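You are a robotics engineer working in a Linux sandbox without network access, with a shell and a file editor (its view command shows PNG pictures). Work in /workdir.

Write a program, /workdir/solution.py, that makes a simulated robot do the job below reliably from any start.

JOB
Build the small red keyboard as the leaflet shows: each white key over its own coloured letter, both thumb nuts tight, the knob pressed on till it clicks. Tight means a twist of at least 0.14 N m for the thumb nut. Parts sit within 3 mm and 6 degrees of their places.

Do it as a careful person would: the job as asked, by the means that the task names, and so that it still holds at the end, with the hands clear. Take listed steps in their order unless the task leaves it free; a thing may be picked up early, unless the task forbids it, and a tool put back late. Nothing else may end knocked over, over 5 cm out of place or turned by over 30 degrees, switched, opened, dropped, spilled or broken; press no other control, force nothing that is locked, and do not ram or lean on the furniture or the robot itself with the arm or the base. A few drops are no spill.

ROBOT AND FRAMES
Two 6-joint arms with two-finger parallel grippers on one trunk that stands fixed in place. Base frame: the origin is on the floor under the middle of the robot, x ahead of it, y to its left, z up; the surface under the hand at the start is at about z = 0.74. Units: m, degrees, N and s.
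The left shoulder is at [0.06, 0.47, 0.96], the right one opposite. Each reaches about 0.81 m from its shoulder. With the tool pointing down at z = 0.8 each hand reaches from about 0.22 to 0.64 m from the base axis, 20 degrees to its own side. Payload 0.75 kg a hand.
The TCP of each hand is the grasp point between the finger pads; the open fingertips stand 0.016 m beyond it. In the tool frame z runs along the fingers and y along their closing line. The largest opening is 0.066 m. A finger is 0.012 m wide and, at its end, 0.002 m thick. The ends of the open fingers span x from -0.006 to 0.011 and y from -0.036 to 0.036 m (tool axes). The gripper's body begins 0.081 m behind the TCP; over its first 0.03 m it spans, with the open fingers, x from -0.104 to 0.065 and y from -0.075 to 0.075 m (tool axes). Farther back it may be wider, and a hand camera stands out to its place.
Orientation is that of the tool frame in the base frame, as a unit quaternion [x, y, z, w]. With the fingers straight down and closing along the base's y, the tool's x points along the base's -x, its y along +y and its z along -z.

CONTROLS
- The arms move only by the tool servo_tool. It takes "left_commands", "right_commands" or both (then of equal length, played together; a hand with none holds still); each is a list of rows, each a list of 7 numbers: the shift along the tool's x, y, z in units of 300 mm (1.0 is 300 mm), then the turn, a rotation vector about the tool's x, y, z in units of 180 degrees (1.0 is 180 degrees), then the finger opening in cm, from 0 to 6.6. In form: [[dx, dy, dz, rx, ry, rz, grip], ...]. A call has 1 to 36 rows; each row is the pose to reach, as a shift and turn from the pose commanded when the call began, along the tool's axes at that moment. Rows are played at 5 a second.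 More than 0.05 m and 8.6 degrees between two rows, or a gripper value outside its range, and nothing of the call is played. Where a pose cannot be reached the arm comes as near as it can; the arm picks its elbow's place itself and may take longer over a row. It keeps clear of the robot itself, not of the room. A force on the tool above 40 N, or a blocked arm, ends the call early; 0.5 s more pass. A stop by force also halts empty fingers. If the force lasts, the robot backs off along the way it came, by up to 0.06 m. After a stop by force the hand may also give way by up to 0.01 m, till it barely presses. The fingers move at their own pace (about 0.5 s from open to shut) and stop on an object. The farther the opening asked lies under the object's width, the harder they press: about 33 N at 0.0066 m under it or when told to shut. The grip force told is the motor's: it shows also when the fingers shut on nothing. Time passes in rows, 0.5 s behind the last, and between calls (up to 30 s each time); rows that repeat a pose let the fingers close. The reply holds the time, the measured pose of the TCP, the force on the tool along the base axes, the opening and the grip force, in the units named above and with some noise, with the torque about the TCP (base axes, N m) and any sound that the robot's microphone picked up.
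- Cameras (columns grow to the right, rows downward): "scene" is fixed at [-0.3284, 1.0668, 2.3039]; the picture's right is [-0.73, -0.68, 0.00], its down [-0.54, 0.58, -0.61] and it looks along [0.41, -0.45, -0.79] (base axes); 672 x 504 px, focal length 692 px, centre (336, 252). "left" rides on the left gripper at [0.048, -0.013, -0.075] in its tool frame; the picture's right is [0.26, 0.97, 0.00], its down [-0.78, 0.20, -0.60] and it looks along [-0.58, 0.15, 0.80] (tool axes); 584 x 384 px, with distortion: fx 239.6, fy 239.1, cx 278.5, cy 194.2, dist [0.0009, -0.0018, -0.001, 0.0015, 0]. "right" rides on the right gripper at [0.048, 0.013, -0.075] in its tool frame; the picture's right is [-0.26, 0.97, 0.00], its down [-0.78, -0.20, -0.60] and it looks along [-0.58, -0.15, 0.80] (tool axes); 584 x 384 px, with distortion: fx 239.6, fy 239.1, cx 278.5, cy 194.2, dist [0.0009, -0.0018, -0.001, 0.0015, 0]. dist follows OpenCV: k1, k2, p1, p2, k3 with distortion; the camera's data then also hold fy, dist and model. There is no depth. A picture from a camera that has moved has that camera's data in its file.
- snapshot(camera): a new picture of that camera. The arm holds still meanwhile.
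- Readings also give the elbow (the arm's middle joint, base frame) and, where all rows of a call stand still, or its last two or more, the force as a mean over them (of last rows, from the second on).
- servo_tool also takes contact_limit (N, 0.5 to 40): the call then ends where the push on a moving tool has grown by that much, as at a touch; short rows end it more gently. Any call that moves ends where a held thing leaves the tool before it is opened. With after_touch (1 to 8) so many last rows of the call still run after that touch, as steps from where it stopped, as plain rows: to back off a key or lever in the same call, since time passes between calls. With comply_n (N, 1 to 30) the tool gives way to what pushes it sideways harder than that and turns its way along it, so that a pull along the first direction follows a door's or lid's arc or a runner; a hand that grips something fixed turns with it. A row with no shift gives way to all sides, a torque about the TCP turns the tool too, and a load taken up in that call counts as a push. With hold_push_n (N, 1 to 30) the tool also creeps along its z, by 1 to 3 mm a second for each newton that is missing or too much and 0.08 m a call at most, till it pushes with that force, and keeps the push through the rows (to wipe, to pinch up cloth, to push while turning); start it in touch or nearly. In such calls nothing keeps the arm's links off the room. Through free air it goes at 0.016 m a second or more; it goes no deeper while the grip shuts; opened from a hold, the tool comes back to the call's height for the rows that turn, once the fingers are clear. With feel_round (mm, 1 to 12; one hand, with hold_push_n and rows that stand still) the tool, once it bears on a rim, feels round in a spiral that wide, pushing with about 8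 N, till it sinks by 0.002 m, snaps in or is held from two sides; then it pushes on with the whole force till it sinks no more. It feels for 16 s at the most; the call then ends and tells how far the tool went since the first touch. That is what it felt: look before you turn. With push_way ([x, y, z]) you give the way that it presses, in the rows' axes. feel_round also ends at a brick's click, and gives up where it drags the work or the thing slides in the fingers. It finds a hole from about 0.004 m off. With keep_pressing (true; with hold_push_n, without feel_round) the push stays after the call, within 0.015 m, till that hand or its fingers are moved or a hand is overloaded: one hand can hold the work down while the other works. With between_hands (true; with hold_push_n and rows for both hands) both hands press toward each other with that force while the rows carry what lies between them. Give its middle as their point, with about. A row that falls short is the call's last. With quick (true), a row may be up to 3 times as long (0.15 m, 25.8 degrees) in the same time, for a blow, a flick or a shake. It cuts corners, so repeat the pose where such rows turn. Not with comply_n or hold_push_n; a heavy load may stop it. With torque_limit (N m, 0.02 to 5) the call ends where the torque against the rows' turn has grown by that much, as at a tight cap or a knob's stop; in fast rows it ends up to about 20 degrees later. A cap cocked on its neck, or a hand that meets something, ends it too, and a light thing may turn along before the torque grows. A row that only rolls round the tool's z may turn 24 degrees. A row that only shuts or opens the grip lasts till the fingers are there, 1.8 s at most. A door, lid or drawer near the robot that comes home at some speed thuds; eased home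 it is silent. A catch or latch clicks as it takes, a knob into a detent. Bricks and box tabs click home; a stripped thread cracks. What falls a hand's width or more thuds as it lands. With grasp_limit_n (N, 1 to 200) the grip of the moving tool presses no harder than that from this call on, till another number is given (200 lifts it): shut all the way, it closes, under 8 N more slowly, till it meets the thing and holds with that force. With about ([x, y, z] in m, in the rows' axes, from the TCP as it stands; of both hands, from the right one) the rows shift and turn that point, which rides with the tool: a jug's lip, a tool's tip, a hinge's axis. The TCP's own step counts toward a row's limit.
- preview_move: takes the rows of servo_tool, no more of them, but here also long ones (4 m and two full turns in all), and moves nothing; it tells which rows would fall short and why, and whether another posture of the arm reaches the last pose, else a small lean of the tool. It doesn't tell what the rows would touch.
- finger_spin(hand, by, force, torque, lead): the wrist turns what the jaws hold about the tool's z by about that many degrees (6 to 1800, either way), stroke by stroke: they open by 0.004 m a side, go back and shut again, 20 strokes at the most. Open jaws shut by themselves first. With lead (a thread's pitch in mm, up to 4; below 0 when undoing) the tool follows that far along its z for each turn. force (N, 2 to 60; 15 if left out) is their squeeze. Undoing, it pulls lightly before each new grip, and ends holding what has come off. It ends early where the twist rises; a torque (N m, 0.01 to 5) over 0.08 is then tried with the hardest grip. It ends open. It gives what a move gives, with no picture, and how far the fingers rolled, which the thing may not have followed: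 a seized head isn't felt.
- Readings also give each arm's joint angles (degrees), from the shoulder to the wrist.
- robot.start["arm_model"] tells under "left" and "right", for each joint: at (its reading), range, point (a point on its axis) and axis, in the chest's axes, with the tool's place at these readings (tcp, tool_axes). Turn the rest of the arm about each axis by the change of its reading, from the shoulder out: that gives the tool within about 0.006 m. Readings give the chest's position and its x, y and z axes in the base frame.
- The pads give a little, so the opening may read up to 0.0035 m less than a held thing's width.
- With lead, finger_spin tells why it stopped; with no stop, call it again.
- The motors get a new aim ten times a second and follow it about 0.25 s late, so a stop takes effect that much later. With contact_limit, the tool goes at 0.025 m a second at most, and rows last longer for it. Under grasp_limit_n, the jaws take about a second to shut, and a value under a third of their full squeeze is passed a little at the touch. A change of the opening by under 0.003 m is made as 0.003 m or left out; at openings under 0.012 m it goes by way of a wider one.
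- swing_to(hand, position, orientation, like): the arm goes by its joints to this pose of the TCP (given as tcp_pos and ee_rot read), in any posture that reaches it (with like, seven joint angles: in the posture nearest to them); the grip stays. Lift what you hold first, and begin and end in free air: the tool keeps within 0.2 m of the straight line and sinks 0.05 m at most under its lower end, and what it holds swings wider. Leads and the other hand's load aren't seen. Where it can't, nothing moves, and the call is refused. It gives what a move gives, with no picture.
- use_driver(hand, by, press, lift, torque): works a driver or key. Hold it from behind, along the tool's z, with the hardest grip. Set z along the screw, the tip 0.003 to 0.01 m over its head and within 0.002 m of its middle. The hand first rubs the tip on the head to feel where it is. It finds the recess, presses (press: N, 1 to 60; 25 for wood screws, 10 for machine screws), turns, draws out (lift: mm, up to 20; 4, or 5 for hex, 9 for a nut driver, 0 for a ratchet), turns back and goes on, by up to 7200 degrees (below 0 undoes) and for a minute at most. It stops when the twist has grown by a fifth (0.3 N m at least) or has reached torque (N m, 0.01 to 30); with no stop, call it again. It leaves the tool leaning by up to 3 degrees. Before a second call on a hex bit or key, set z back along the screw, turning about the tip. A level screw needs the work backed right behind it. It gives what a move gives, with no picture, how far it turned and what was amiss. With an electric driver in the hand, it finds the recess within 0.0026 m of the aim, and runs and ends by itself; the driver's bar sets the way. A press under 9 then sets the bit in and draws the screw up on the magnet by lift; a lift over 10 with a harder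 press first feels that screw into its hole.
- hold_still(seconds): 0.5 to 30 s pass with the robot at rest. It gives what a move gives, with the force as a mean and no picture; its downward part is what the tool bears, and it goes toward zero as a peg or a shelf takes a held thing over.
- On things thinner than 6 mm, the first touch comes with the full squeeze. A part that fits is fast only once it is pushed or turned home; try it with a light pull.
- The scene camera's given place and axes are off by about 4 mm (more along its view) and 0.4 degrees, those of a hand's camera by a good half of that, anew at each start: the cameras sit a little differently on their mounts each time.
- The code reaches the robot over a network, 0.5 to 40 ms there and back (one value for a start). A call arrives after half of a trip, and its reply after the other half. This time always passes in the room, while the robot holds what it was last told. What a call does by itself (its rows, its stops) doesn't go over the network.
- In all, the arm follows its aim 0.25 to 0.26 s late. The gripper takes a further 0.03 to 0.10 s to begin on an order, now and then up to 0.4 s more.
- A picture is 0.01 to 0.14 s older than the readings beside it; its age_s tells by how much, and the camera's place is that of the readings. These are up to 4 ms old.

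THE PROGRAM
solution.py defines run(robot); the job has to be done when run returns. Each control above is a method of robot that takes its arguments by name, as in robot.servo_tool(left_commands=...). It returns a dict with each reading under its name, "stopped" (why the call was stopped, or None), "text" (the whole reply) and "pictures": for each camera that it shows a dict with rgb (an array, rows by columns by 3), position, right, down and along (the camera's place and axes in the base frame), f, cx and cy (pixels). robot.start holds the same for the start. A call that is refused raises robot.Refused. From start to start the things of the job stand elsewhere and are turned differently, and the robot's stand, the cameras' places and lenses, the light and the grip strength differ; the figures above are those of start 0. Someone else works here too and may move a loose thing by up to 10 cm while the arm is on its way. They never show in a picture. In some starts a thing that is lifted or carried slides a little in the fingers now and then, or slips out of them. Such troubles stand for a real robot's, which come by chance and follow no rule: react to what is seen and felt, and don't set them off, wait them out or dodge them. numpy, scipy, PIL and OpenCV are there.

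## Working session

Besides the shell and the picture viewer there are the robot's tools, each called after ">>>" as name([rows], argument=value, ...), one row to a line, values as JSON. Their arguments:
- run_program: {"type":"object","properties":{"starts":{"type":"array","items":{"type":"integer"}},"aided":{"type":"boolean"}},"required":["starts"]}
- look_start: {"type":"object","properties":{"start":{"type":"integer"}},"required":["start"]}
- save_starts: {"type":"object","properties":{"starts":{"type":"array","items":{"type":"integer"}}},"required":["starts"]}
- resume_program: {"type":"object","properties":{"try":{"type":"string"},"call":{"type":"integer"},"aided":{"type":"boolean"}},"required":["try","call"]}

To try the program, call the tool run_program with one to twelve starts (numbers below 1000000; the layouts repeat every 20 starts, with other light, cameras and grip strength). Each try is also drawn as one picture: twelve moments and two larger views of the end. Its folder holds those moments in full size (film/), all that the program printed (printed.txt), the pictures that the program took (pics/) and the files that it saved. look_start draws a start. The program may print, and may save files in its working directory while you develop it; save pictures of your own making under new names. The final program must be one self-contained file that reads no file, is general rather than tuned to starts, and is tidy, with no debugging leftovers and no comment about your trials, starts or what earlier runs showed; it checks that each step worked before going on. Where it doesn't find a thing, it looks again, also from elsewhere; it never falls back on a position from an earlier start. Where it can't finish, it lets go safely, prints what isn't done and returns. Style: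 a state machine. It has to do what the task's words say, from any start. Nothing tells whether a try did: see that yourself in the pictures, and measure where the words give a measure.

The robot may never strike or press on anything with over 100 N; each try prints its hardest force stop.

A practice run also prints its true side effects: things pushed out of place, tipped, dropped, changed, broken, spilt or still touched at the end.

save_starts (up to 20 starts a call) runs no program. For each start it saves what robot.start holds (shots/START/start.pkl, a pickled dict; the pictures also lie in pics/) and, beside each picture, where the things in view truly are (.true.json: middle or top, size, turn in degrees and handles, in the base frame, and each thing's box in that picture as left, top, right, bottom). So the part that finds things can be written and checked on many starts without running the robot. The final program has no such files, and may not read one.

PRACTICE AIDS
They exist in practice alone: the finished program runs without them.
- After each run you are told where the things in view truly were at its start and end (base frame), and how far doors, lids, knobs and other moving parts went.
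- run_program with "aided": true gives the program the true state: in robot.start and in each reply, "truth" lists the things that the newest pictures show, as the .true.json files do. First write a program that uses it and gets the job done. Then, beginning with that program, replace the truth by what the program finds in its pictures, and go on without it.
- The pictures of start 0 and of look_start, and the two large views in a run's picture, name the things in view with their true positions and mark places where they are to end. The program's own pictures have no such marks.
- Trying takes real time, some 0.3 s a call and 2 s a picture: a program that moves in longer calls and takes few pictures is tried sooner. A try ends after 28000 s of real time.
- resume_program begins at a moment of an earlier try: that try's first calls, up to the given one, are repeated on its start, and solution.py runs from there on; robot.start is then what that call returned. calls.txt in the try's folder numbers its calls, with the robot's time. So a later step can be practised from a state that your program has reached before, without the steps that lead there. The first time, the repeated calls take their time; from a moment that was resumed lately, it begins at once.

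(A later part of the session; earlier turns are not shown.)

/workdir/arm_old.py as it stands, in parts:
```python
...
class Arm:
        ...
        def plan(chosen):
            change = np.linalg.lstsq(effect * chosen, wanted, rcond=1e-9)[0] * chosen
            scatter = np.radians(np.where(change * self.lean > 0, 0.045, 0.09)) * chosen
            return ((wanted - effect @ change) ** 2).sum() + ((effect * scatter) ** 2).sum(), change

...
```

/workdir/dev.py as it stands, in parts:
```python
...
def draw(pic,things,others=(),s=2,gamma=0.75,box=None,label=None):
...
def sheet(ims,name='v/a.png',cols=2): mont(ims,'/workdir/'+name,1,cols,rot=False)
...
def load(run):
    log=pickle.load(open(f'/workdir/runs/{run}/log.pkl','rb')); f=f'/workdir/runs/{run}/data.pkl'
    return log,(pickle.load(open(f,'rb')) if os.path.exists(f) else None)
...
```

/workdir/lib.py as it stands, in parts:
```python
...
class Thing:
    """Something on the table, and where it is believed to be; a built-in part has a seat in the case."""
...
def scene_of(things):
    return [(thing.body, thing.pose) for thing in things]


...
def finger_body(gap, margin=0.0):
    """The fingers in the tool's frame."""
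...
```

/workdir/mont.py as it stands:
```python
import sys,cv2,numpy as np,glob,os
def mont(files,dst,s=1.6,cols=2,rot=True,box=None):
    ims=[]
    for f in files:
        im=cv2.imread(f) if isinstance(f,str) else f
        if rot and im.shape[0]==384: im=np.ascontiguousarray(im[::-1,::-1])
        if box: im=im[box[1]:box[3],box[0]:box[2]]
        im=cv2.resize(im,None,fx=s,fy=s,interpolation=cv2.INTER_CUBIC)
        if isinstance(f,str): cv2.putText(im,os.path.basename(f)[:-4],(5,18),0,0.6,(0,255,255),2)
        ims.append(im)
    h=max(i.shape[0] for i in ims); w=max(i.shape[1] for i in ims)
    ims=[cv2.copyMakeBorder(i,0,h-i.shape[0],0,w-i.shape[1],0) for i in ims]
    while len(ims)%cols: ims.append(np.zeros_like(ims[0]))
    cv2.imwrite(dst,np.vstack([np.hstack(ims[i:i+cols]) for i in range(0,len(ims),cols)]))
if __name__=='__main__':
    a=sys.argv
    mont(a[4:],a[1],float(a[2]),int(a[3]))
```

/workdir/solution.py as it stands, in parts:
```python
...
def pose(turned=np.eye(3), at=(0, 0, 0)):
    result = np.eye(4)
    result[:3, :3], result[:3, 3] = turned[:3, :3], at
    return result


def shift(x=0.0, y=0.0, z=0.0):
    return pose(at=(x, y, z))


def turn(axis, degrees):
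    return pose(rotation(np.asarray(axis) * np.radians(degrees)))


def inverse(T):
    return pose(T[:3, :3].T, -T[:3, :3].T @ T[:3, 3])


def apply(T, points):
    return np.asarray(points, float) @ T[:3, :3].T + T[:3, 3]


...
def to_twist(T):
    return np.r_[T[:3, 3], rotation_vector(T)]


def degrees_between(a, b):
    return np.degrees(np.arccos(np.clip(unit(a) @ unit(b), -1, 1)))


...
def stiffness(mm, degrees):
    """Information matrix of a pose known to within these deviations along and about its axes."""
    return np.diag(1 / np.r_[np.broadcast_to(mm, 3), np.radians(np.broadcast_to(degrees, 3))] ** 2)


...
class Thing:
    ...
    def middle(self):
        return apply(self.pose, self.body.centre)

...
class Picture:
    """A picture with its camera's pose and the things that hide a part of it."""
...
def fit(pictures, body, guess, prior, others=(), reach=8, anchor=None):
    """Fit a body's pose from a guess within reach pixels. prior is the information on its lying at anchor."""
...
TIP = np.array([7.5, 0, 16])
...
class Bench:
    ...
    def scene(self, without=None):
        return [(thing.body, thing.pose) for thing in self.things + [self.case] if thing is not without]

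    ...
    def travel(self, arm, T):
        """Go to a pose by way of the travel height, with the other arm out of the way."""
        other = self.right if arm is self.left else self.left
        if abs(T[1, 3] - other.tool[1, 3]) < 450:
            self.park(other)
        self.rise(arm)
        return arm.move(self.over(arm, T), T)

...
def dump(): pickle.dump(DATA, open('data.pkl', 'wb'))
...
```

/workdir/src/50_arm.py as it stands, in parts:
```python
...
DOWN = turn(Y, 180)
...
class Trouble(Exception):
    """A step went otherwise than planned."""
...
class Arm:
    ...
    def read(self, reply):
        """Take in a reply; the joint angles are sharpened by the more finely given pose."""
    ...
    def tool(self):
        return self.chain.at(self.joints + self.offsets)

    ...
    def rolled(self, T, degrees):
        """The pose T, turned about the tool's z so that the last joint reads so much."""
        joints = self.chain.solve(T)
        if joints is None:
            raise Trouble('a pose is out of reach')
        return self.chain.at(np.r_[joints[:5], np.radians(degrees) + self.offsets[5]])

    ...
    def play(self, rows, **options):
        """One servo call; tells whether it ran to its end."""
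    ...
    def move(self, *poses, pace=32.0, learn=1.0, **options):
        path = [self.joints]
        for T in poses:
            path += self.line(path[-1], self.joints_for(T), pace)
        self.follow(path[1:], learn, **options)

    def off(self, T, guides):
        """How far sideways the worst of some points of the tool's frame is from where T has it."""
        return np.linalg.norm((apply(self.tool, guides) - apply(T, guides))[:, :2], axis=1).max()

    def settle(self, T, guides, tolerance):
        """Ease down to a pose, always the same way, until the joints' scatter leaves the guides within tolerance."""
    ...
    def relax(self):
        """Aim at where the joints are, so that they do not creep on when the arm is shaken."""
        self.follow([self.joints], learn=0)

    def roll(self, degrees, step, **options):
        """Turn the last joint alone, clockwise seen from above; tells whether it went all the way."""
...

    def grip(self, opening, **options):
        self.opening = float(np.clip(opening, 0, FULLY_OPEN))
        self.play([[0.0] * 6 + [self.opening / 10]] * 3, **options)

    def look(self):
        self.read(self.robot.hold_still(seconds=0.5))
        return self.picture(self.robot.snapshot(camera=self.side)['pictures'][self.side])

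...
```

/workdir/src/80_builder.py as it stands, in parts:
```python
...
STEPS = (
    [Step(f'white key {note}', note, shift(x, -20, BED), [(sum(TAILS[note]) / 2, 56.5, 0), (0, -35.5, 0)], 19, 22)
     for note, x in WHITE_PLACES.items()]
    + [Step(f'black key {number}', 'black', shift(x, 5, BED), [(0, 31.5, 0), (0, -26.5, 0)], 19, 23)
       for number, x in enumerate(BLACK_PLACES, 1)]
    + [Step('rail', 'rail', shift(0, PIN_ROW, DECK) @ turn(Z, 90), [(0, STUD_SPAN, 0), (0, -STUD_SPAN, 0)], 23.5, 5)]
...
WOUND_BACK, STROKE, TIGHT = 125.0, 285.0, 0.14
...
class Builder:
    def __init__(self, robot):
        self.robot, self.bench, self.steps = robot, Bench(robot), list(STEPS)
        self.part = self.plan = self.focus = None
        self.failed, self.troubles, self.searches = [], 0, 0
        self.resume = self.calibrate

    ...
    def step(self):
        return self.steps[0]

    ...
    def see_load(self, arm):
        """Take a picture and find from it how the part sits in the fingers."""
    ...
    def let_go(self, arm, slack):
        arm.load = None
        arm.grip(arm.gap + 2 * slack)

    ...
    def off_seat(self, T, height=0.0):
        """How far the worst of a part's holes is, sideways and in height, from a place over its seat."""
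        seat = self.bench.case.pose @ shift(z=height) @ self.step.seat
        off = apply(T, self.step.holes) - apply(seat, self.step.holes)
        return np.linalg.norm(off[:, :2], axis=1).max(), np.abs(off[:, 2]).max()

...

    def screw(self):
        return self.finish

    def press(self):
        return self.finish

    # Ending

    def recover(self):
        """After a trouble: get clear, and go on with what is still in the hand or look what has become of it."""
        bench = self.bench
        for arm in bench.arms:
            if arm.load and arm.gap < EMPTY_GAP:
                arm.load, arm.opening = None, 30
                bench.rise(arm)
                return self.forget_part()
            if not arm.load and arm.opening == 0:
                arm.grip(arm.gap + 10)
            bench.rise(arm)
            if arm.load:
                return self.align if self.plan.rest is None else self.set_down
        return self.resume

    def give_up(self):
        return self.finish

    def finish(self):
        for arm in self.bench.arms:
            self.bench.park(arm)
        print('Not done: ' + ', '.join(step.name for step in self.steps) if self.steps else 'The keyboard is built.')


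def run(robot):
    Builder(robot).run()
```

```bash
cd /workdir && python - <<'E'
def sub(f,a,b,n=1):
    s=open(f).read(); assert a in s,(f,a); open(f,'w').write(s.replace(a,b,n))
f='src/80_builder.py'
sub(f,'''    def screw(self):
        return self.finish

    def press(self):
        return self.finish
''','''    def press(self):
        """Push the knob onto its shaft till it clicks."""
        arm = self.bench.left
        arm.move(self.goal(self.step.touch - 3), pace=1, learn=0)
        clicked = any(arm.push(force) for force in (10, 16, 22))
        arm.relax()
        self.see_load(arm)
        if not clicked and self.off_seat(self.part.pose)[1] > 1.5:
            raise Trouble('the knob has not clicked')
        self.let_go(arm, 6)
        arm.move(shift(z=25) @ arm.tool, pace=6)
        return self.check

    def stroke(self, degrees, pace, squeeze, torque):
        """Turn the nut that lies between the fingers, and let go; tells whether the twist rose by so much."""
        arm = self.bench.left
        arm.grip(0, grasp_limit_n=squeeze)
        if arm.gap < 17:
            raise Trouble('the nut is not between the fingers')
        free = arm.roll(degrees, pace, torque_limit=torque)
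        arm.relax()
        self.let_go(arm, 5.5)
        return not free

    def round_nut(self):
        """Bring the open fingers round the nut on its stud. Gives its height over the rail."""
        bench, arm, nut = self.bench, self.bench.left, self.part
        seat = bench.case.pose @ self.step.seat
        if np.linalg.norm(apply(arm.tool, TIP) - nut.middle) > 12:
            bench.travel(arm, shift(z=25) @ arm.rolled(seat @ DOWN @ shift(*-TIP), WOUND_BACK))
        pictures = []
        for angle in (WOUND_BACK - 180, WOUND_BACK):
            arm.roll_to(angle)
            pictures.append(arm.look())
        found = fit(pictures, nut.body, nut.pose, stiffness([2, 2, 3], [1, 1, 0.1]), bench.scene(nut), 16)
        if found.score < 0.4 or self.off_seat(found.pose)[0] > 6:
            self.resume = self.choose
            raise Trouble('the nut is not on its stud')
        nut.pose = found.pose
        goal = arm.rolled(shift(*nut.pose[:2, 3], seat[2, 3] + 5) @ DOWN @ shift(*-TIP), WOUND_BACK)
        if arm.off(goal, [TIP]) > 0.8 or abs(arm.tool[2, 3] - goal[2, 3]) > 1.5:
            arm.grip(42)
            arm.settle(goal, [TIP], 0.6)
            arm.relax()
        return nut.pose[2, 3] - seat[2, 3]

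    def screw(self):
        """Set the nut on its stud and give it the first turn."""
        arm = self.bench.left
        arm.move(self.goal(self.step.touch - 4.5), pace=1, learn=0)
        self.stroke(STROKE, 8, 12, 0.08)
        self.part.pose = self.bench.case.pose @ shift(z=5.5) @ self.step.seat
        self.resume = self.run_down
        return self.run_down

    def run_down(self):
        """Spin the nut down its stud till the twist rises."""
        arm = self.bench.left
        self.round_nut()
        for _ in range(10):
            if self.stroke(STROKE, 8, 12, 0.08):
                self.part.pose = self.part.pose @ shift(z=-self.off_seat(self.part.pose)[1] / 2)
                return self.tighten
            arm.roll_to(WOUND_BACK)
        raise Trouble('the nut does not come to a stop')

    def tighten(self):
        """Turn the nut with the whole grip till the pads slip, and then try its twist."""
        arm = self.bench.left
        if self.round_nut() > 2:
            raise Trouble('the nut is not down on the rail')
        for _ in range(2):
            self.stroke(60, 2, 30, 0.45)
            arm.roll_to(WOUND_BACK)
        if not self.stroke(24, 1.5, 30, TIGHT):
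            raise Trouble('the nut is not tight yet')
        arm.move(shift(z=25) @ arm.tool, pace=6)
        return self.check
''')
sub(f,"self.failed, self.troubles, self.searches = [], 0, 0\n                return","self.failed, self.troubles, self.searches, self.resume = [], 0, 0, self.choose\n                return")
f='src/50_arm.py'
sub(f,'''    def grip(self, opening, **options):''','''    def roll_to(self, degrees):
        if abs(np.degrees(self.joints[5]) - degrees) > 5:
            self.roll(np.degrees(self.joints[5]) - degrees, 23)

    def push(self, force):
        """Press along the tool's z; tells whether something snapped in."""
        self.play([[0.0] * 6 + [self.opening / 10]] * 15, hold_push_n=force)
        self.aim = self.joints
        return any(sound in str(self.reply.get('heard')) for sound in ('snap', 'click'))

    def grip(self, opening, **options):''')
E
cat > x_dev.py <<'E'
# development harness: logs, light records of pictures, saved states
import pickle, time, traceback, sys, types, copy, functools, os
np.set_printoptions(precision=1, suppress=True, linewidth=170)
RESUME = RESUME_PATH
class Dev: n = 0; state = ''; looks = []; out = open('dev.txt', 'w'); builder = None; calls = []
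def log(*a): print(*a, file=Dev.out, flush=True)
def tw(T): t = to_twist(T); return np.r_[t[:3], np.degrees(t[3:])]
class Recorder:
    def __init__(s, robot): s.robot, s.start, s.Refused = robot, robot.start, robot.Refused
    def __getattr__(s, name):
        if name.startswith('__'): raise AttributeError(name)
        def call(**kw):
            r = getattr(s.robot, name)(**kw); Dev.n += 1
            Dev.calls.append((Dev.n, Dev.state, name, kw, {k: v for k, v in r.items() if k not in ('pictures', 'text')}))
            if r.get('heard') or r.get('stopped'): log('      [%d]' % Dev.n, r.get('heard', ''), (r.get('stopped') or '')[:130])
            return r
        return call
    def __reduce__(s): return (str, ('robot',))
def share_module():
    mod = types.ModuleType(__name__); mod.__dict__.update(globals()); sys.modules[__name__] = mod
def _get(s): d = dict(s.__dict__); d['rgb'] = s.rgb.astype('u1'); return d
def _set(s, d): s.__dict__.update(d); s.rgb = d['rgb'].astype('f4')
Picture.__getstate__, Picture.__setstate__ = _get, _set
def wrap(cls, name, before=None, after=None):
    f = getattr(cls, name) if cls else globals()[name]
    @functools.wraps(f)
    def g(*a, **k):
        m = before(*a, **k) if before else None
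        r = f(*a, **k)
        if after: after(m, r, *a, **k)
        return r
    setattr(cls, name, g) if cls else globals().__setitem__(name, g)
def note_look(m, p, arm):
    B = Dev.builder.bench
    Dev.looks.append(dict(n=Dev.n, state=Dev.state, side=arm.side, camera=p.camera, tool=p.tool, gap=arm.gap, case=B.case.pose, things=[(t.kind, t.pose, t.seat is not None) for t in B.things], part=Dev.builder.part and (Dev.builder.part.kind, Dev.builder.part.pose)))
wrap(Arm, 'look', after=note_look)
def enter(name):
    def before(b):
        Dev.state = name
        if name in ('choose', 'draw_near', 'search', 'survey', 'recover', 'run_down', 'tighten', 'screw', 'press', 'finish'):
            share_module(); c = copy.copy(b); c.pictures = None; c.bench = copy.copy(b.bench); c.resume = b.resume.__name__
            if name != 'survey': c.bench.sightings = []
            pickle.dump((c, name), open(f'state_{Dev.n}.pkl', 'wb'))
        log('%d %s%s' % (Dev.n, name.upper(), ' ' + b.step.name if name == 'choose' and b.steps else ''))
    return before
for _n in [n for n in 'calibrate survey draw_near search choose inspect pick set_down align insert check press screw run_down tighten recover give_up finish review regrip'.split() if hasattr(Builder, n)]: wrap(Builder, _n, enter(_n))
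def note_plan(m, pl, b, part):
    if pl is None: return log('    no plan', part.kind, part.middle)
    log('    plan', part.kind, part.middle, 'tilt %.0f' % degrees_between(part.pose[:3, 2], Z), pl.arm.side, 'cost %.1f' % pl.cost, 'tips', apply(pl.grasp.tool, TIP), 'pitch %.0f' % degrees_between(pl.grasp.tool[:3, 2], -Z), 'open %.0f' % pl.grasp.opening, '' if pl.rest is None else 'rest %s tilt %.0f' % (pl.rest[:3, 3], degrees_between(pl.rest[:3, 2], Z)))
wrap(Builder, 'plan_for', after=note_plan)
wrap(Arm, 'settle', lambda *a: Dev.n, lambda m, r, arm, T, g, tol: log('    settle %d calls %.2f' % (Dev.n - m, arm.off(T, g))))
wrap(Arm, 'grip', after=lambda m, r, arm, o, **k: o == 0 and Dev.state == 'pick' and log('    gap %.1f' % arm.gap, 'at', tw(inverse(Dev.builder.part.pose @ Dev.builder.plan.grasp.tool) @ arm.tool)))
def note_fit(m, f, pictures, body, guess, *a, **k):
    who = sys._getframe(2).f_code.co_name
    if who in ('see_load', 'follow_case', 'check', 'round_nut', 'review'): log('    [%d] %s %.2f/%d' % (Dev.n, who, f.score, f.extent), tw(inverse(guess) @ f.pose))
wrap(None, 'fit', after=note_fit)
def note_part(m, f, pictures, kind, guess, *a, **k):
    if sys._getframe(2).f_code.co_name == 'pick': log('    [%d] hover %.2f/%d' % (Dev.n, f.score, f.extent), tw(inverse(guess) @ f.pose))
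wrap(None, 'fit_part', after=note_part)
def note_reading(m, f, pictures, thing, scene, doubting):
    if sys._getframe(2).f_code.co_name == 'inspect' and doubting: log('    [%d] seen %.2f/%d' % (Dev.n, f.score, f.extent), tw(inverse(thing.pose) @ f.pose))
wrap(None, 'best_reading', after=note_reading)
wrap(Builder, 'off_seat', after=lambda m, r, *a: log('    off seat', np.array(r)))
wrap(Builder, 'round_nut', after=lambda m, r, *a: log('    nut height %.1f' % r))
wrap(Builder, 'stroke', lambda b, *a: b.bench.left.joints[5], lambda m, r, b, *a: log('    stroke', a, 'turned %.0f' % np.degrees(m - b.bench.left.joints[5]), r, 'tips', apply(inverse(b.bench.case.pose @ b.step.seat) @ b.bench.left.tool, TIP)))
wrap(Bench, 'take_stock', lambda B, *a: list(B.things), lambda m, r, B, *a: log('    stock', len(B.things), [(t.kind, t.middle.round().astype(int).tolist(), int(degrees_between(t.pose[:3, 2], Z))) for t in B.things if t not in m]))
wrap(Bench, 'revise', lambda B, *a: list(B.things), lambda m, r, B, *a: log('    forgot', [t.kind for t in m if t not in B.things]))
wrap(Bench, 'sight_keys', after=lambda m, r, B, *a: log('    offsets', [np.degrees(x.offsets) for x in B.arms], len(B.sightings)))
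_print = print
def print(*a, **k):
    if 'file' not in k: _print('!!!', Dev.n, *a, file=Dev.out, flush=True)
    else: _print(*a, **k)
def run(robot):
    rec = Recorder(robot); t = time.time(); c = time.process_time()
    try:
        if RESUME:
            share_module(); b, name = pickle.load(open('/workdir/runs/' + RESUME, 'rb')); Dev.n = int(RESUME.split('_')[-1][:-4])
            b.robot = rec; b.resume = getattr(b, b.resume); b.steps = STEPS[len(STEPS) - len(b.steps):]; b.failed = []
            for a in b.bench.arms: a.robot = rec; a.read(robot.start)
            b.calibrate = getattr(b, name)
        else: b = Builder(rec)
        Dev.builder = b; b.run()
    except BaseException: log(traceback.format_exc()); _print(traceback.format_exc()[-500:])
    finally:
        pickle.dump(Dev.looks, open('looks.pkl', 'wb')); pickle.dump(Dev.calls, open('calls.pkl', 'wb'))
        _print('calls', Dev.n, 'real %.0f cpu %.0f' % (time.time() - t, time.process_time() - c), 'left', len(b.steps), 'troubles', open('dev.txt').read().count('!!!') - 1)
E
cat > mkd.sh <<'E'
#!/bin/bash
# development build; optional argument: a saved state to resume from
cd /workdir; R=None; [ -n "$1" ] && R="'$1'"; (cat src/[0-9]*.py; sed "s#RESUME_PATH#$R#" x_dev.py) > solution.py; python -c "import ast;ast.parse(open('solution.py').read())"
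E
chmod +x mkd.sh; ./mkd.sh
```

```text
(no output)
```

>>> run_program(starts=[10,11], aided=true)

```text
start 10: the program ran to its end; ended at 1060 s after 651 calls; force stops 9, the hardest at 48 N; side effects: kb black0 is still touched; picture: runs/025_start10/film.png
truly, at the start (base frame, m): small keyboard case middle [0.413, 0.28, 0.77], turned -90.0 degrees; piano key middle [0.413, 0.621, 0.756], turned -82.0 degrees; piano key middle [0.432, -0.007, 0.756], turned -92.0 degrees; piano key middle [0.436, 0.458, 0.756], turned -82.0 degrees; piano key middle [0.49, -0.164, 0.756], turned -98.0 degrees; piano key middle [0.402, 0.702, 0.756], turned -82.0 degrees; piano key middle [0.481, 0.094, 0.756], turned 88.0 degrees; piano key middle [0.425, 0.539, 0.756], turned -82.0 degrees; wide piano key middle [0.43, -0.056, 0.756], turned -92.0 degrees; piano key middle [0.407, 0.661, 0.762], turned -82.0 degrees; piano key middle [0.419, 0.58, 0.762], turned -82.0 degrees; piano key middle [0.43, 0.499, 0.762], turned -82.0 degrees; piano key middle [0.317, -0.097, 0.762], turned 29.0 degrees; piano key middle [0.429, -0.105, 0.762], turned -92.0 degrees; key rail middle [0.309, 0.564, 0.753], turned -82.0 degrees; thumb nut middle [0.304, 0.054, 0.752], turned -98.0 degrees
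truly, at the end (base frame, m): small keyboard case middle [0.413, 0.28, 0.77], turned -90.0 degrees; piano key middle [0.392, 0.362, 0.766], turned -90.0 degrees; piano key middle [0.392, 0.339, 0.766], turned -90.0 degrees; piano key middle [0.393, 0.315, 0.766], turned -90.0 degrees; piano key middle [0.393, 0.292, 0.766], turned -90.0 degrees; piano key middle [0.393, 0.268, 0.766], turned -90.0 degrees; piano key middle [0.393, 0.245, 0.766], turned -90.0 degrees; piano key middle [0.392, 0.221, 0.766], turned -90.0 degrees; wide piano key middle [0.392, 0.197, 0.766], turned -90.0 degrees; piano key middle [0.34, 0.436, 0.952], turned -89.0 degrees; piano key middle [0.419, 0.58, 0.762], turned -82.0 degrees; piano key middle [0.43, 0.499, 0.762], turned -82.0 degrees; piano key middle [0.317, -0.097, 0.762], turned 29.0 degrees; piano key middle [0.429, -0.105, 0.762], turned -92.0 degrees; key rail middle [0.309, 0.564, 0.753], turned -82.0 degrees; thumb nut middle [0.304, 0.054, 0.752], turned -98.0 degrees
calls 651 real 2386 cpu 120 left 9 troubles 16

start 11: the program ran to its end; ended at 1049 s after 643 calls; force stops 2, the hardest at 44 N; side effects: kb black1 is still touched; picture: runs/025_start11/film.png
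truly, at the start (base frame, m): small keyboard case middle [0.419, 0.27, 0.77], turned -91.0 degrees; piano key middle [0.412, 0.606, 0.756], turned -95.0 degrees; piano key middle [0.428, 0.01, 0.756], turned -90.0 degrees; piano key middle [0.399, 0.443, 0.756], turned -95.0 degrees; piano key middle [0.354, -0.17, 0.755], turned 118.0 degrees; piano key middle [0.419, 0.688, 0.756], turned -95.0 degrees; piano key middle [0.428, 0.108, 0.756], turned -90.0 degrees; piano key middle [0.405, 0.525, 0.756], turned -95.0 degrees; wide piano key middle [0.428, -0.04, 0.756], turned -90.0 degrees; piano key middle [0.415, 0.647, 0.762], turned -95.0 degrees; piano key middle [0.441, 0.568, 0.762], turned -93.0 degrees; piano key middle [0.402, 0.484, 0.762], turned -95.0 degrees; piano key middle [0.491, 0.068, 0.762], turned -96.0 degrees; piano key middle [0.466, -0.101, 0.762], turned -91.0 degrees; key rail middle [0.298, 0.574, 0.753], turned -95.0 degrees; thumb nut middle [0.407, 0.06, 0.752], turned -9.0 degrees
truly, at the end (base frame, m): small keyboard case middle [0.42, 0.27, 0.77], turned -91.0 degrees; piano key middle [0.401, 0.352, 0.766], turned -91.0 degrees; piano key middle [0.401, 0.329, 0.766], turned -91.0 degrees; piano key middle [0.401, 0.306, 0.766], turned -91.0 degrees; piano key middle [0.4, 0.282, 0.766], turned -91.0 degrees; piano key middle [0.399, 0.259, 0.766], turned -91.0 degrees; piano key middle [0.399, 0.235, 0.766], turned -91.0 degrees; piano key middle [0.398, 0.211, 0.766], turned -91.0 degrees; wide piano key middle [0.397, 0.188, 0.766], turned -91.0 degrees; piano key middle [0.426, 0.343, 0.772], turned -92.0 degrees; piano key middle [0.336, 0.434, 0.947], turned -89.0 degrees; piano key middle [0.402, 0.484, 0.762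], turned -95.0 degrees; piano key middle [0.491, 0.068, 0.762], turned -96.0 degrees; piano key middle [0.466, -0.101, 0.762], turned -91.0 degrees; key rail middle [0.298, 0.574, 0.753], turned -95.0 degrees; thumb nut middle [0.407, 0.06, 0.752], turned -9.0 degrees
calls 643 real 2381 cpu 109 left 9 troubles 15
```

```bash
cd /workdir; cut -c1-200 runs/025_start10/dev.txt | head -120
```

```text
0 CALIBRATE
!!! 45 calibrate: the right camera does not make out the case
45 RECOVER
45 CALIBRATE
92 SURVEY
    offsets [array([-1.5, -0.5,  0.5,  5.4, -1.6,  1.8]), array([-0.5, -0.2,  0.4, -0.6,  1.1,  2.4])] 23
    stock 17 [('E', [440, 453, 755], 1), ('F', [487, -169, 757], 1), ('D', [431, -12, 756], 0), ('B', [429, 534, 756], 0), ("C'", [429, -61, 757], 0), ('A', [481, 89, 756], 0), ('G', [407, 697, 757], 
    stock 17 []
143 DRAW_NEAR
143 CHOOSE white key C
    plan C [417.6 615.7 756.5] tilt 1 left cost 0.3 tips [  0. -30.  13.] pitch 0 open 36 
143 INSPECT
    [146] seen 0.86/152 [-0.1 -0.3  0.3 -0.3  0.5 -0.1]
    plan C [417.3 615.7 756.9] tilt 2 left cost 0.3 tips [  0. -30.  13.] pitch 0 open 36 
146 PICK
    [150] hover 0.69/168 [ 0.4 -0.   0.2  0.2 -0.6  0. ]
    settle 2 calls 0.65
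    gap 21.7 at [-1.   0.1 -0.6 -0.1 -0.3 -0.2]
155 ALIGN
    [162] see_load 0.84/107 [ 0.6  0.8  0.1 -0.1 -1.6  0.1]
    [162] follow_case 0.78/206 [-0.3  0.   0.6  0.   0.   0.2]
    settle 4 calls 0.48
166 INSERT
    [170] see_load 0.84/107 [-0.1 -0.1  0.1 -0.   0.2 -0. ]
    off seat [0.5 1.3]
172 CHECK
    [176] follow_case 0.79/335 [ 0.3 -0.3  0.5 -0.  -0.  -0.3]
    [176] check 0.85/156 [ 0.2 -0.5  0.8 -1.2  0.6  0.4]
    off seat [0.6 1.5]
176 CHOOSE white key D
    plan D [430.8 -11.7 756.3] tilt 0 left cost 0.9 tips [  0. -52.  13.] pitch 0 open 36 
176 INSPECT
    [179] seen 0.84/177 [ 1.4  2.7 -0.4 -0.3  0.8  0. ]
    plan D [433.5 -13.3 756. ] tilt 1 left cost 1.3 tips [  0. -52.  13.] pitch 0 open 36 
179 PICK
    [183] hover 0.84/170 [-0.3 -1.  -0.1 -0.1  0.4  0.3]
    settle 4 calls 0.28
    gap 21.5 at [ 0.9 -0.4 -0.3  0.1  0.3  0.2]
190 ALIGN
    [195] see_load 0.85/59 [ 0.1  0.8 -0.5  0.8 -1.9  0.8]
    [195] follow_case 0.79/285 [-0.2  0.3  0.2  0.   0.   0.2]
    settle 2 calls 0.26
197 INSERT
    [201] see_load 0.86/63 [ 0.1  0.   0.   0.  -0.3 -0.1]
    off seat [0.4 0.5]
203 CHECK
    [207] follow_case 0.76/360 [ 0.2 -0.1  0.5 -0.   0.  -0.1]
    [207] check 0.86/146 [-0.3  0.3  0.8 -1.1  1.6 -0. ]
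    off seat [0.4 1.5]
207 CHOOSE white key E
    plan E [440.  452.6 755.4] tilt 2 left cost 0.3 tips [  0. -30.  13.] pitch 0 open 36 
207 INSPECT
    [210] seen 0.86/176 [-0.5 -0.2  0.9 -0.5  1.1 -0.1]
    plan E [439.8 453.  756.4] tilt 1 left cost 0.3 tips [  0. -30.  13.] pitch 0 open 36 
210 PICK
    [214] hover 0.86/194 [ 0.  -0.3  0.1  0.2  0.6  0. ]
    settle 1 calls 0.47
    gap 22.0 at [ 1.1 -0.7  0.5  0.1  0.4 -0.1]
218 ALIGN
    [223] see_load 0.86/88 [0.  0.5 0.6 0.6 0.3 0.3]
    [223] follow_case 0.79/428 [-0.2 -0.1  0.5  0.1  0.1  0.2]
    settle 2 calls 0.41
225 INSERT
    [229] see_load 0.86/85 [-0.   0.  -0.   0.1  0.   0. ]
    off seat [0.3 0.2]
231 CHECK
    [235] follow_case 0.75/389 [-0.   0.1  0.4 -0.   0.  -0.2]
    [235] check 0.86/168 [-0.1 -0.   0.5 -0.7  0.5 -0. ]
    off seat [0.1 1. ]
235 CHOOSE white key F
    plan F [ 487.2 -169.3  756.8] tilt 1 right cost 4.6 tips [  0. -30.  13.] pitch 0 open 36 rest [384.9 -10.  746. ] tilt 0
235 INSPECT
    [238] seen 0.86/121 [ 0.3 -0.9  0.1 -0.5  0.  -0.2]
    plan F [ 486.4 -169.5  756.9] tilt 2 right cost 4.7 tips [  0. -30.  13.] pitch 0 open 36 rest [384.9 -10.  746. ] tilt 0
238 PICK
    [242] hover 0.85/193 [-0.7  0.4 -0.1  0.   0.2  0.1]
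    settle 2 calls 0.47
    gap 22.0 at [ 1.5 -0.3  1.1  0.1  0.4 -0.3]
247 SET_DOWN
    [253] see_load 0.76/99 [-0.2  0.2 -0.4  0.4  0.8 -1. ]
257 CHOOSE white key F
    plan F [384.9 -10.  756. ] tilt 0 left cost 0.3 tips [  0. -30.  13.] pitch 0 open 36 
257 INSPECT
    [262] seen 0.84/161 [ 1.4  2.6 -0.3 -0.7  0.5  0.5]
    plan F [387.7 -11.4 755.7] tilt 1 left cost 0.3 tips [  0. -30.  13.] pitch 0 open 36 
262 PICK
    [266] hover 0.85/167 [-0.2 -0.6 -0.1  0.1 -0.   0.1]
    settle 2 calls 0.53
    gap 22.0 at [-1.2 -2.  -1.5  0.5 -0.2 -0. ]
271 ALIGN
    [276] see_load 0.83/93 [ 0.   1.7  0.2 -0.  -0.5  0.8]
    [276] follow_case 0.76/326 [ 0.1 -0.   0.3  0.1  0.1  0.2]
    settle 2 calls 0.42
278 INSERT
    [282] see_load 0.85/80 [-0.   0.1 -0.1  0.1  0.1 -0. ]
    off seat [0.3 1.4]
284 CHECK
    [288] follow_case 0.74/402 [ 0.3  0.   0.2 -0.   0.  -0.2]
    [288] check 0.85/121 [-0.1 -0.2  0.4 -1.1  0.7  0.3]
    off seat [0.5 1.1]
288 CHOOSE white key G
    plan G [406.4 696.7 757.2] tilt 2 left cost 0.3 tips [  0. -30.  13.] pitch 0 open 36 
288 INSPECT
    [292] seen 0.85/156 [-0.5 -0.   0.5 -0.6  0.2  0.3]
    plan G [406.4 697.2 757.7] tilt 2 left cost 0.3 tips [  0. -30.  13.] pitch 0 open 36 
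292 PICK
    [296] hover 0.80/164 [-0.6  0.  -0.4 -0.   2.5  0.2]
    settle 1 calls 0.17
    gap 22.3 at [ 0.1 -0.5  0.5  0.  -0.3 -0.3]
300 ALIGN
    [306] see_load 0.84/83 [ 1.3 -0.1  0.2 -0.2 -4.  -0.1]
    [306] follow_case 0.72/285 [-0.4  0.   0.3  0.   0.   0.2]
    settle 3 calls 0.30
309 INSERT
    [313] see_load 0.85/85 [-0.   0.   0.3  0.3  0.4 -0.1]
    off seat [0.7 0.3]
315 CHECK
    [319] follow_case 0.76/392 [ 0.3 -0.1  0.3 -0.   0.  -0.2]
    [319] check 0.85/146 [-0.3 -0.1  0.7 -1.   2.2 -0. ]
    off seat [0.3 1.4]
```

```bash
cd /workdir && grep -n -A42 'CHOOSE black key 1' runs/025_start10/dev.txt | cut -c1-190; grep '!!!' runs/025_start11/dev.txt | cut -c1-150; grep -A25 'CHOOSE black key 2' runs/025_start11/dev.txt | cut -c1-190
```

```text
192:437 CHOOSE black key 1
193-    plan black [412.1 655.4 761.2] tilt 3 left cost 0.2 tips [ 0.  -8.  22.5] pitch 0 open 25 
194-437 INSPECT
195-    [441] seen 0.75/185 [-3.8  0.3 -0.8  0.9  7.4 -0.7]
196-    plan black [411.9 657.1 760.2] tilt 4 left cost 0.3 tips [ 0.  -8.  22.5] pitch 0 open 25 
197-441 PICK
198-    [445] hover 0.73/93 [ 1.   1.2  0.3 -0.4 -2.4  0.2]
199-    settle 1 calls 0.48
200-    gap 10.7 at [-0.1  0.4  0.3  0.2  0.  -0.1]
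201-449 ALIGN
202-    [454] see_load 0.78/55 [-0.1 -0.3  2.9  1.2 -0.5 -0. ]
203-    [454] follow_case 0.79/36 [-1.3 -0.  -0.4  0.  -0.   0.1]
204-    settle 5 calls 0.52
205-459 INSERT
206-    [463] see_load 0.78/39 [ 1.   0.2  0.2  0.3 -1.8 -0. ]
207-    off seat [1.4 1.1]
208-465 CHECK
209-    [469] follow_case 0.75/298 [ 0.6 -0.4  0.5  0.  -0.  -0.2]
210-    [469] check 0.78/190 [-2.1 -2.   9.9 -4.   5.   0.4]
211-    off seat [ 3.2 11.8]
212-    [472] follow_case 0.72/264 [ 0.   0.4  0.1 -0.   0.   0.1]
213-    [472] check 0.76/93 [ 3.2 -0.7  3.4  3.1 -4.4 -1.4]
214-    off seat [4.  5.1]
215-!!! 472 check: the part does not sit in its seat
216-472 RECOVER
217:472 CHOOSE black key 1
218-    plan black [419.1 346.  774.5] tilt 5 left cost 0.3 tips [ 0.  -8.  22.5] pitch 0 open 25 
219-472 INSPECT
220-    [475] seen 0.62/133 [ 0.6 -0.4 -1.5  0.1 -1.   1.2]
221-    plan black [418.7 345.5 772.9] tilt 6 left cost 0.7 tips [ 0.   6.  22.5] pitch 0 open 25 
222-475 PICK
223-    [479] hover 0.67/142 [ 0.3  0.2  0.6  0.2 -0.9  0.2]
224-    settle 1 calls 0.42
225-    gap 10.4 at [-0.8  2.2 -0.2 -0.   0.  -0.1]
226-483 ALIGN
227-    [488] see_load 0.75/83 [-0.7  1.1 -0.7 -3.   2.9 -0.1]
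228-    [488] follow_case 0.79/38 [-0.7  0.3 -0.5 -0.  -0.  -0. ]
229-    settle 3 calls 0.31
230-491 INSERT
231-    [495] see_load 0.66/47 [ 1.9 -5.   5.1 -6.8 -1.1  0.7]
232-    off seat [5.9 9.4]
233-!!! 495 insert: the part has not gone onto its pins
234-495 RECOVER
235-496 ALIGN
236-    [500] see_load 0.59/72 [ 0.6  3.3 -6.3  1.5 -3.7 -1. ]
237-    [500] follow_case 0.75/39 [ 0.3  0.4 -0.3 -0.  -0.  -0.1]
238-    settle 3 calls 0.53
239-503 INSERT
240-    [507] see_load 0.77/53 [ 0.  -1.  -0.5 -1.6 -1.2  0.5]
241-    off seat [ 5.4 15.1]
242-!!! 507 insert: the part has not gone onto its pins
243-507 RECOVER
244-508 ALIGN
245-    [512] see_load 0.77/66 [-1.4  2.8  0.6  4.3  2.6 -0.6]
246-    [512] follow_case 0.74/40 [-0.2 -0.1 -0.3  0.  -0.  -0. ]
247-    settle 3 calls 0.30
248-515 INSERT
249-    [519] see_load 0.78/51 [ 1.5 -1.7  0.3 -1.6 -2.6  0.3]
250-    off seat [3.7 1.2]
251-!!! 519 insert: the part has not gone onto its pins
252-519 RECOVER
253-520 ALIGN
254-    [524] see_load 0.79/57 [-1.4  2.2  1.3  3.9  2.7 -0.4]
255-    [524] follow_case 0.76/39 [ 0.1  0.1 -0.5  0.  -0.   0.1]
256-    settle 2 calls 0.32
257-526 INSERT
258-    [530] see_load 0.72/39 [ 0.5  0.4  0.7  0.2 -0.9  0.1]
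259-    off seat [1.7 1.8]
--
269:539 CHOOSE black key 1
270-    plan black [419.1 346.1 774.8] tilt 4 left cost 0.2 tips [ 0.  -8.  22.5] pitch 0 open 25 
271-539 INSPECT
272-    [542] seen 0.69/122 [ 1.6 -0.8  3.  -0.2 -2.5  0.9]
273-    plan black [418.3 345.4 777.8] tilt 6 left cost 0.4 tips [ 0.  -8.  22.5] pitch 0 open 25 
274-542 PICK
275-    [546] hover 0.71/140 [-0.1 -0.3 -1.9 -0.5 -0.4  0.4]
276-    settle 1 calls 0.42
277-    gap 10.1 at [-0.2  1.4 -0.3  0.   0.2 -0.1]
278-550 ALIGN
279-    [555] see_load 0.78/63 [-1.3  3.9 -2.   1.8  4.  -0.4]
280-    [555] follow_case 0.81/37 [-0.8 -0.  -0.8  0.  -0.   0.1]
281-    settle 2 calls 0.17
282-557 INSERT
283-    [561] see_load 0.78/48 [-2.4 -4.1  1.2 -3.2  2.8  1.4]
284-    off seat [4.4 4.4]
285-!!! 561 insert: the part has not gone onto its pins
286-561 RECOVER
287-562 ALIGN
288-    [566] see_load 0.77/53 [ 1.5  2.5  5.7  2.  -0.9  0.1]
289-    [566] follow_case 0.74/46 [ 0.7 -0.6 -0.1  0.  -0.  -0.2]
290-    settle 9 calls 0.67
291-575 INSERT
292-      [576]  stopped in row 6 (left hand): the force on the tool passed its limit at 44 N (the readings are from after the stop); the commanded
293-!!! 576 insert: the left arm was stopped: stopped in row 6 (left hand): the force on the tool passed its limit at 44 N (the readings are from after the stop); the commanded pose is now t
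294-576 RECOVER
295-577 ALIGN
296-    [581] see_load 0.60/33 [ 0.9 -0.9 -3.   2.8  0.6 -0.4]
297-    [581] follow_case 0.81/36 [-0.4 -0.  -0.9  0.  -0.   0.2]
298-    settle 2 calls 0.32
299-583 INSERT
300-      [586]  stopped (left hand): the force on the tool passed its limit at 40 N (the readings are from after the stop); the commanded pose is 
301-    [587] see_load 0.71/62 [-0.1 -3.3  0.1 -6.7  0.3 -0.7]
302-    off seat [ 1.9 20.1]
303-!!! 587 insert: the part has not gone onto its pins
304-587 RECOVER
305-588 ALIGN
306-    [592] see_load 0.70/58 [-0.4  3.6  3.9  8.2 -0.2  1. ]
307-    [592] follow_case 0.75/47 [ 0.4 -0.5 -0.   0.  -0.  -0.2]
308-    settle 1 calls 0.44
309-593 INSERT
310-      [595]  stopped in row 7 (left hand): the force on the tool passed its limit at 40 N (the readings are from after the stop); the commanded
311-!!! 595 insert: the left arm was stopped: stopped in row 7 (left hand): the force on the tool passed its limit at 40 N (the readings are from after the stop); the commanded pose is now t
!!! 441 check: the part does not sit in its seat
!!! 463 align: the part has slipped from the fingers
!!! 494 align: the left arm was stopped: stopped in row 7 (left hand): the force on the tool passed its limit at 44 N (the readings are from after the
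!!! 502 align: the left arm was stopped: stopped in row 7 (left hand): the force on the tool passed its limit at 43 N (the readings are from after the
!!! 521 align: the hand does not come to rest where it should
!!! 534 insert: the part has not gone onto its pins
!!! 547 insert: the part has not gone onto its pins
!!! 559 insert: the part has not gone onto its pins
!!! 571 insert: the part has not gone onto its pins
!!! 582 insert: the part has not gone onto its pins
!!! 592 insert: the part has not gone onto its pins
!!! 603 insert: the part has not gone onto its pins
!!! 614 insert: the part has not gone onto its pins
!!! 626 insert: the part has not gone onto its pins
!!! 641 insert: the part has not gone onto its pins
!!! 643 Not done: black key 1, black key 2, black key 3, black key 4, black key 5, rail, left thumb nut, right thumb nut, knob
```

```bash
cd /workdir && cat >> dev.py <<'E'
def looks(run): return {d['n']:d for d in pickle.load(open(f'/workdir/runs/{run}/looks.pkl','rb'))}
def calls(run): return {c[0]:c for c in pickle.load(open(f'/workdir/runs/{run}/calls.pkl','rb'))}
def pic(run,n,L=None):
    d=(L or looks(run))[n]; f=f'/workdir/runs/{run}/pics/{n:03d}_{d["side"]}'; j=json.load(open(f+'.json')); j['rgb']=cv2.imread(f+'.png')[...,::-1]
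    p=Picture(j,d['camera'],[(finger_body(d['gap'],2.0),d['tool'])]); p.tool=d['tool']; p.d=d; p.case=Thing('case',d['case']); p.things=[Thing(k,T) for k,T,s in d['things']]
    for t,(k,T,s) in zip(p.things,d['things']): t.seat=inverse(d['case'])@T if s else None
    p.part=d['part'] and min([t for t in p.things if t.kind==d['part'][0]] or [Thing(*d['part'])],key=lambda t:np.linalg.norm(t.pose-d['part'][1])); return p
E
cat > sh.py <<'E'
from dev import *
# sh.py RUN [raw] n n n : pictures with the believed things
run=sys.argv[1]; L=looks(run); raw='raw' in sys.argv; ns=[int(a) for a in sys.argv[2:] if a.isdigit()]; ims=[]
for n in ns:
    p=pic(run,n,L); ims.append(draw(p,[] if raw else scene_of(p.things+[p.case]),s=1.6 if len(ns)<=4 else 1.1,gamma=.65,label='%d %s'%(n,p.d['state'])))
sheet(ims,cols=2 if len(ns)<=4 else 3)
E
cat runs/025_start10/pics/454_left.json | head -c 600; python sh.py 025_start10 454 463 469 472
```

```text
{"position": [0.3348, -0.0201, 0.9128], "right": [-0.1956, 0.9755, 0.1], "down": [0.7981, 0.099, 0.5943], "along": [0.5699, 0.1961, -0.798], "f": 239.6, "cx": 278.5, "cy": 194.2, "fy": 239.1, "dist": [0.0009, -0.0018, -0.001, 0.0015, 0], "model": "radial", "age_s": 0.107}Traceback (most recent call last):
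  File "/workdir/sh.py", line 5, in <module>
    p=pic(run,n,L); ims.append(draw(p,[] if raw else scene_of(p.things+[p.case]),s=1.6 if len(ns)<=4 else 1.1,gamma=.65,label='%d %s'%(n,p.d['state'])))
  File "/workdir/dev.py", line 80, in pic
    d=(L or looks(run))[n]; f=f'/workdir/runs/{run}/pics/{n:03d}_{d["side"]}'; j=json.load(open(f+'.json')); j['rgb']=cv2.imread(f+'.png')[...,::-1]
                                                                                           ~~~~^^^^^^^^^^^
FileNotFoundError: [Errno 2] No such file or directory: '/workdir/runs/025_start10/pics/463_left.json'
```

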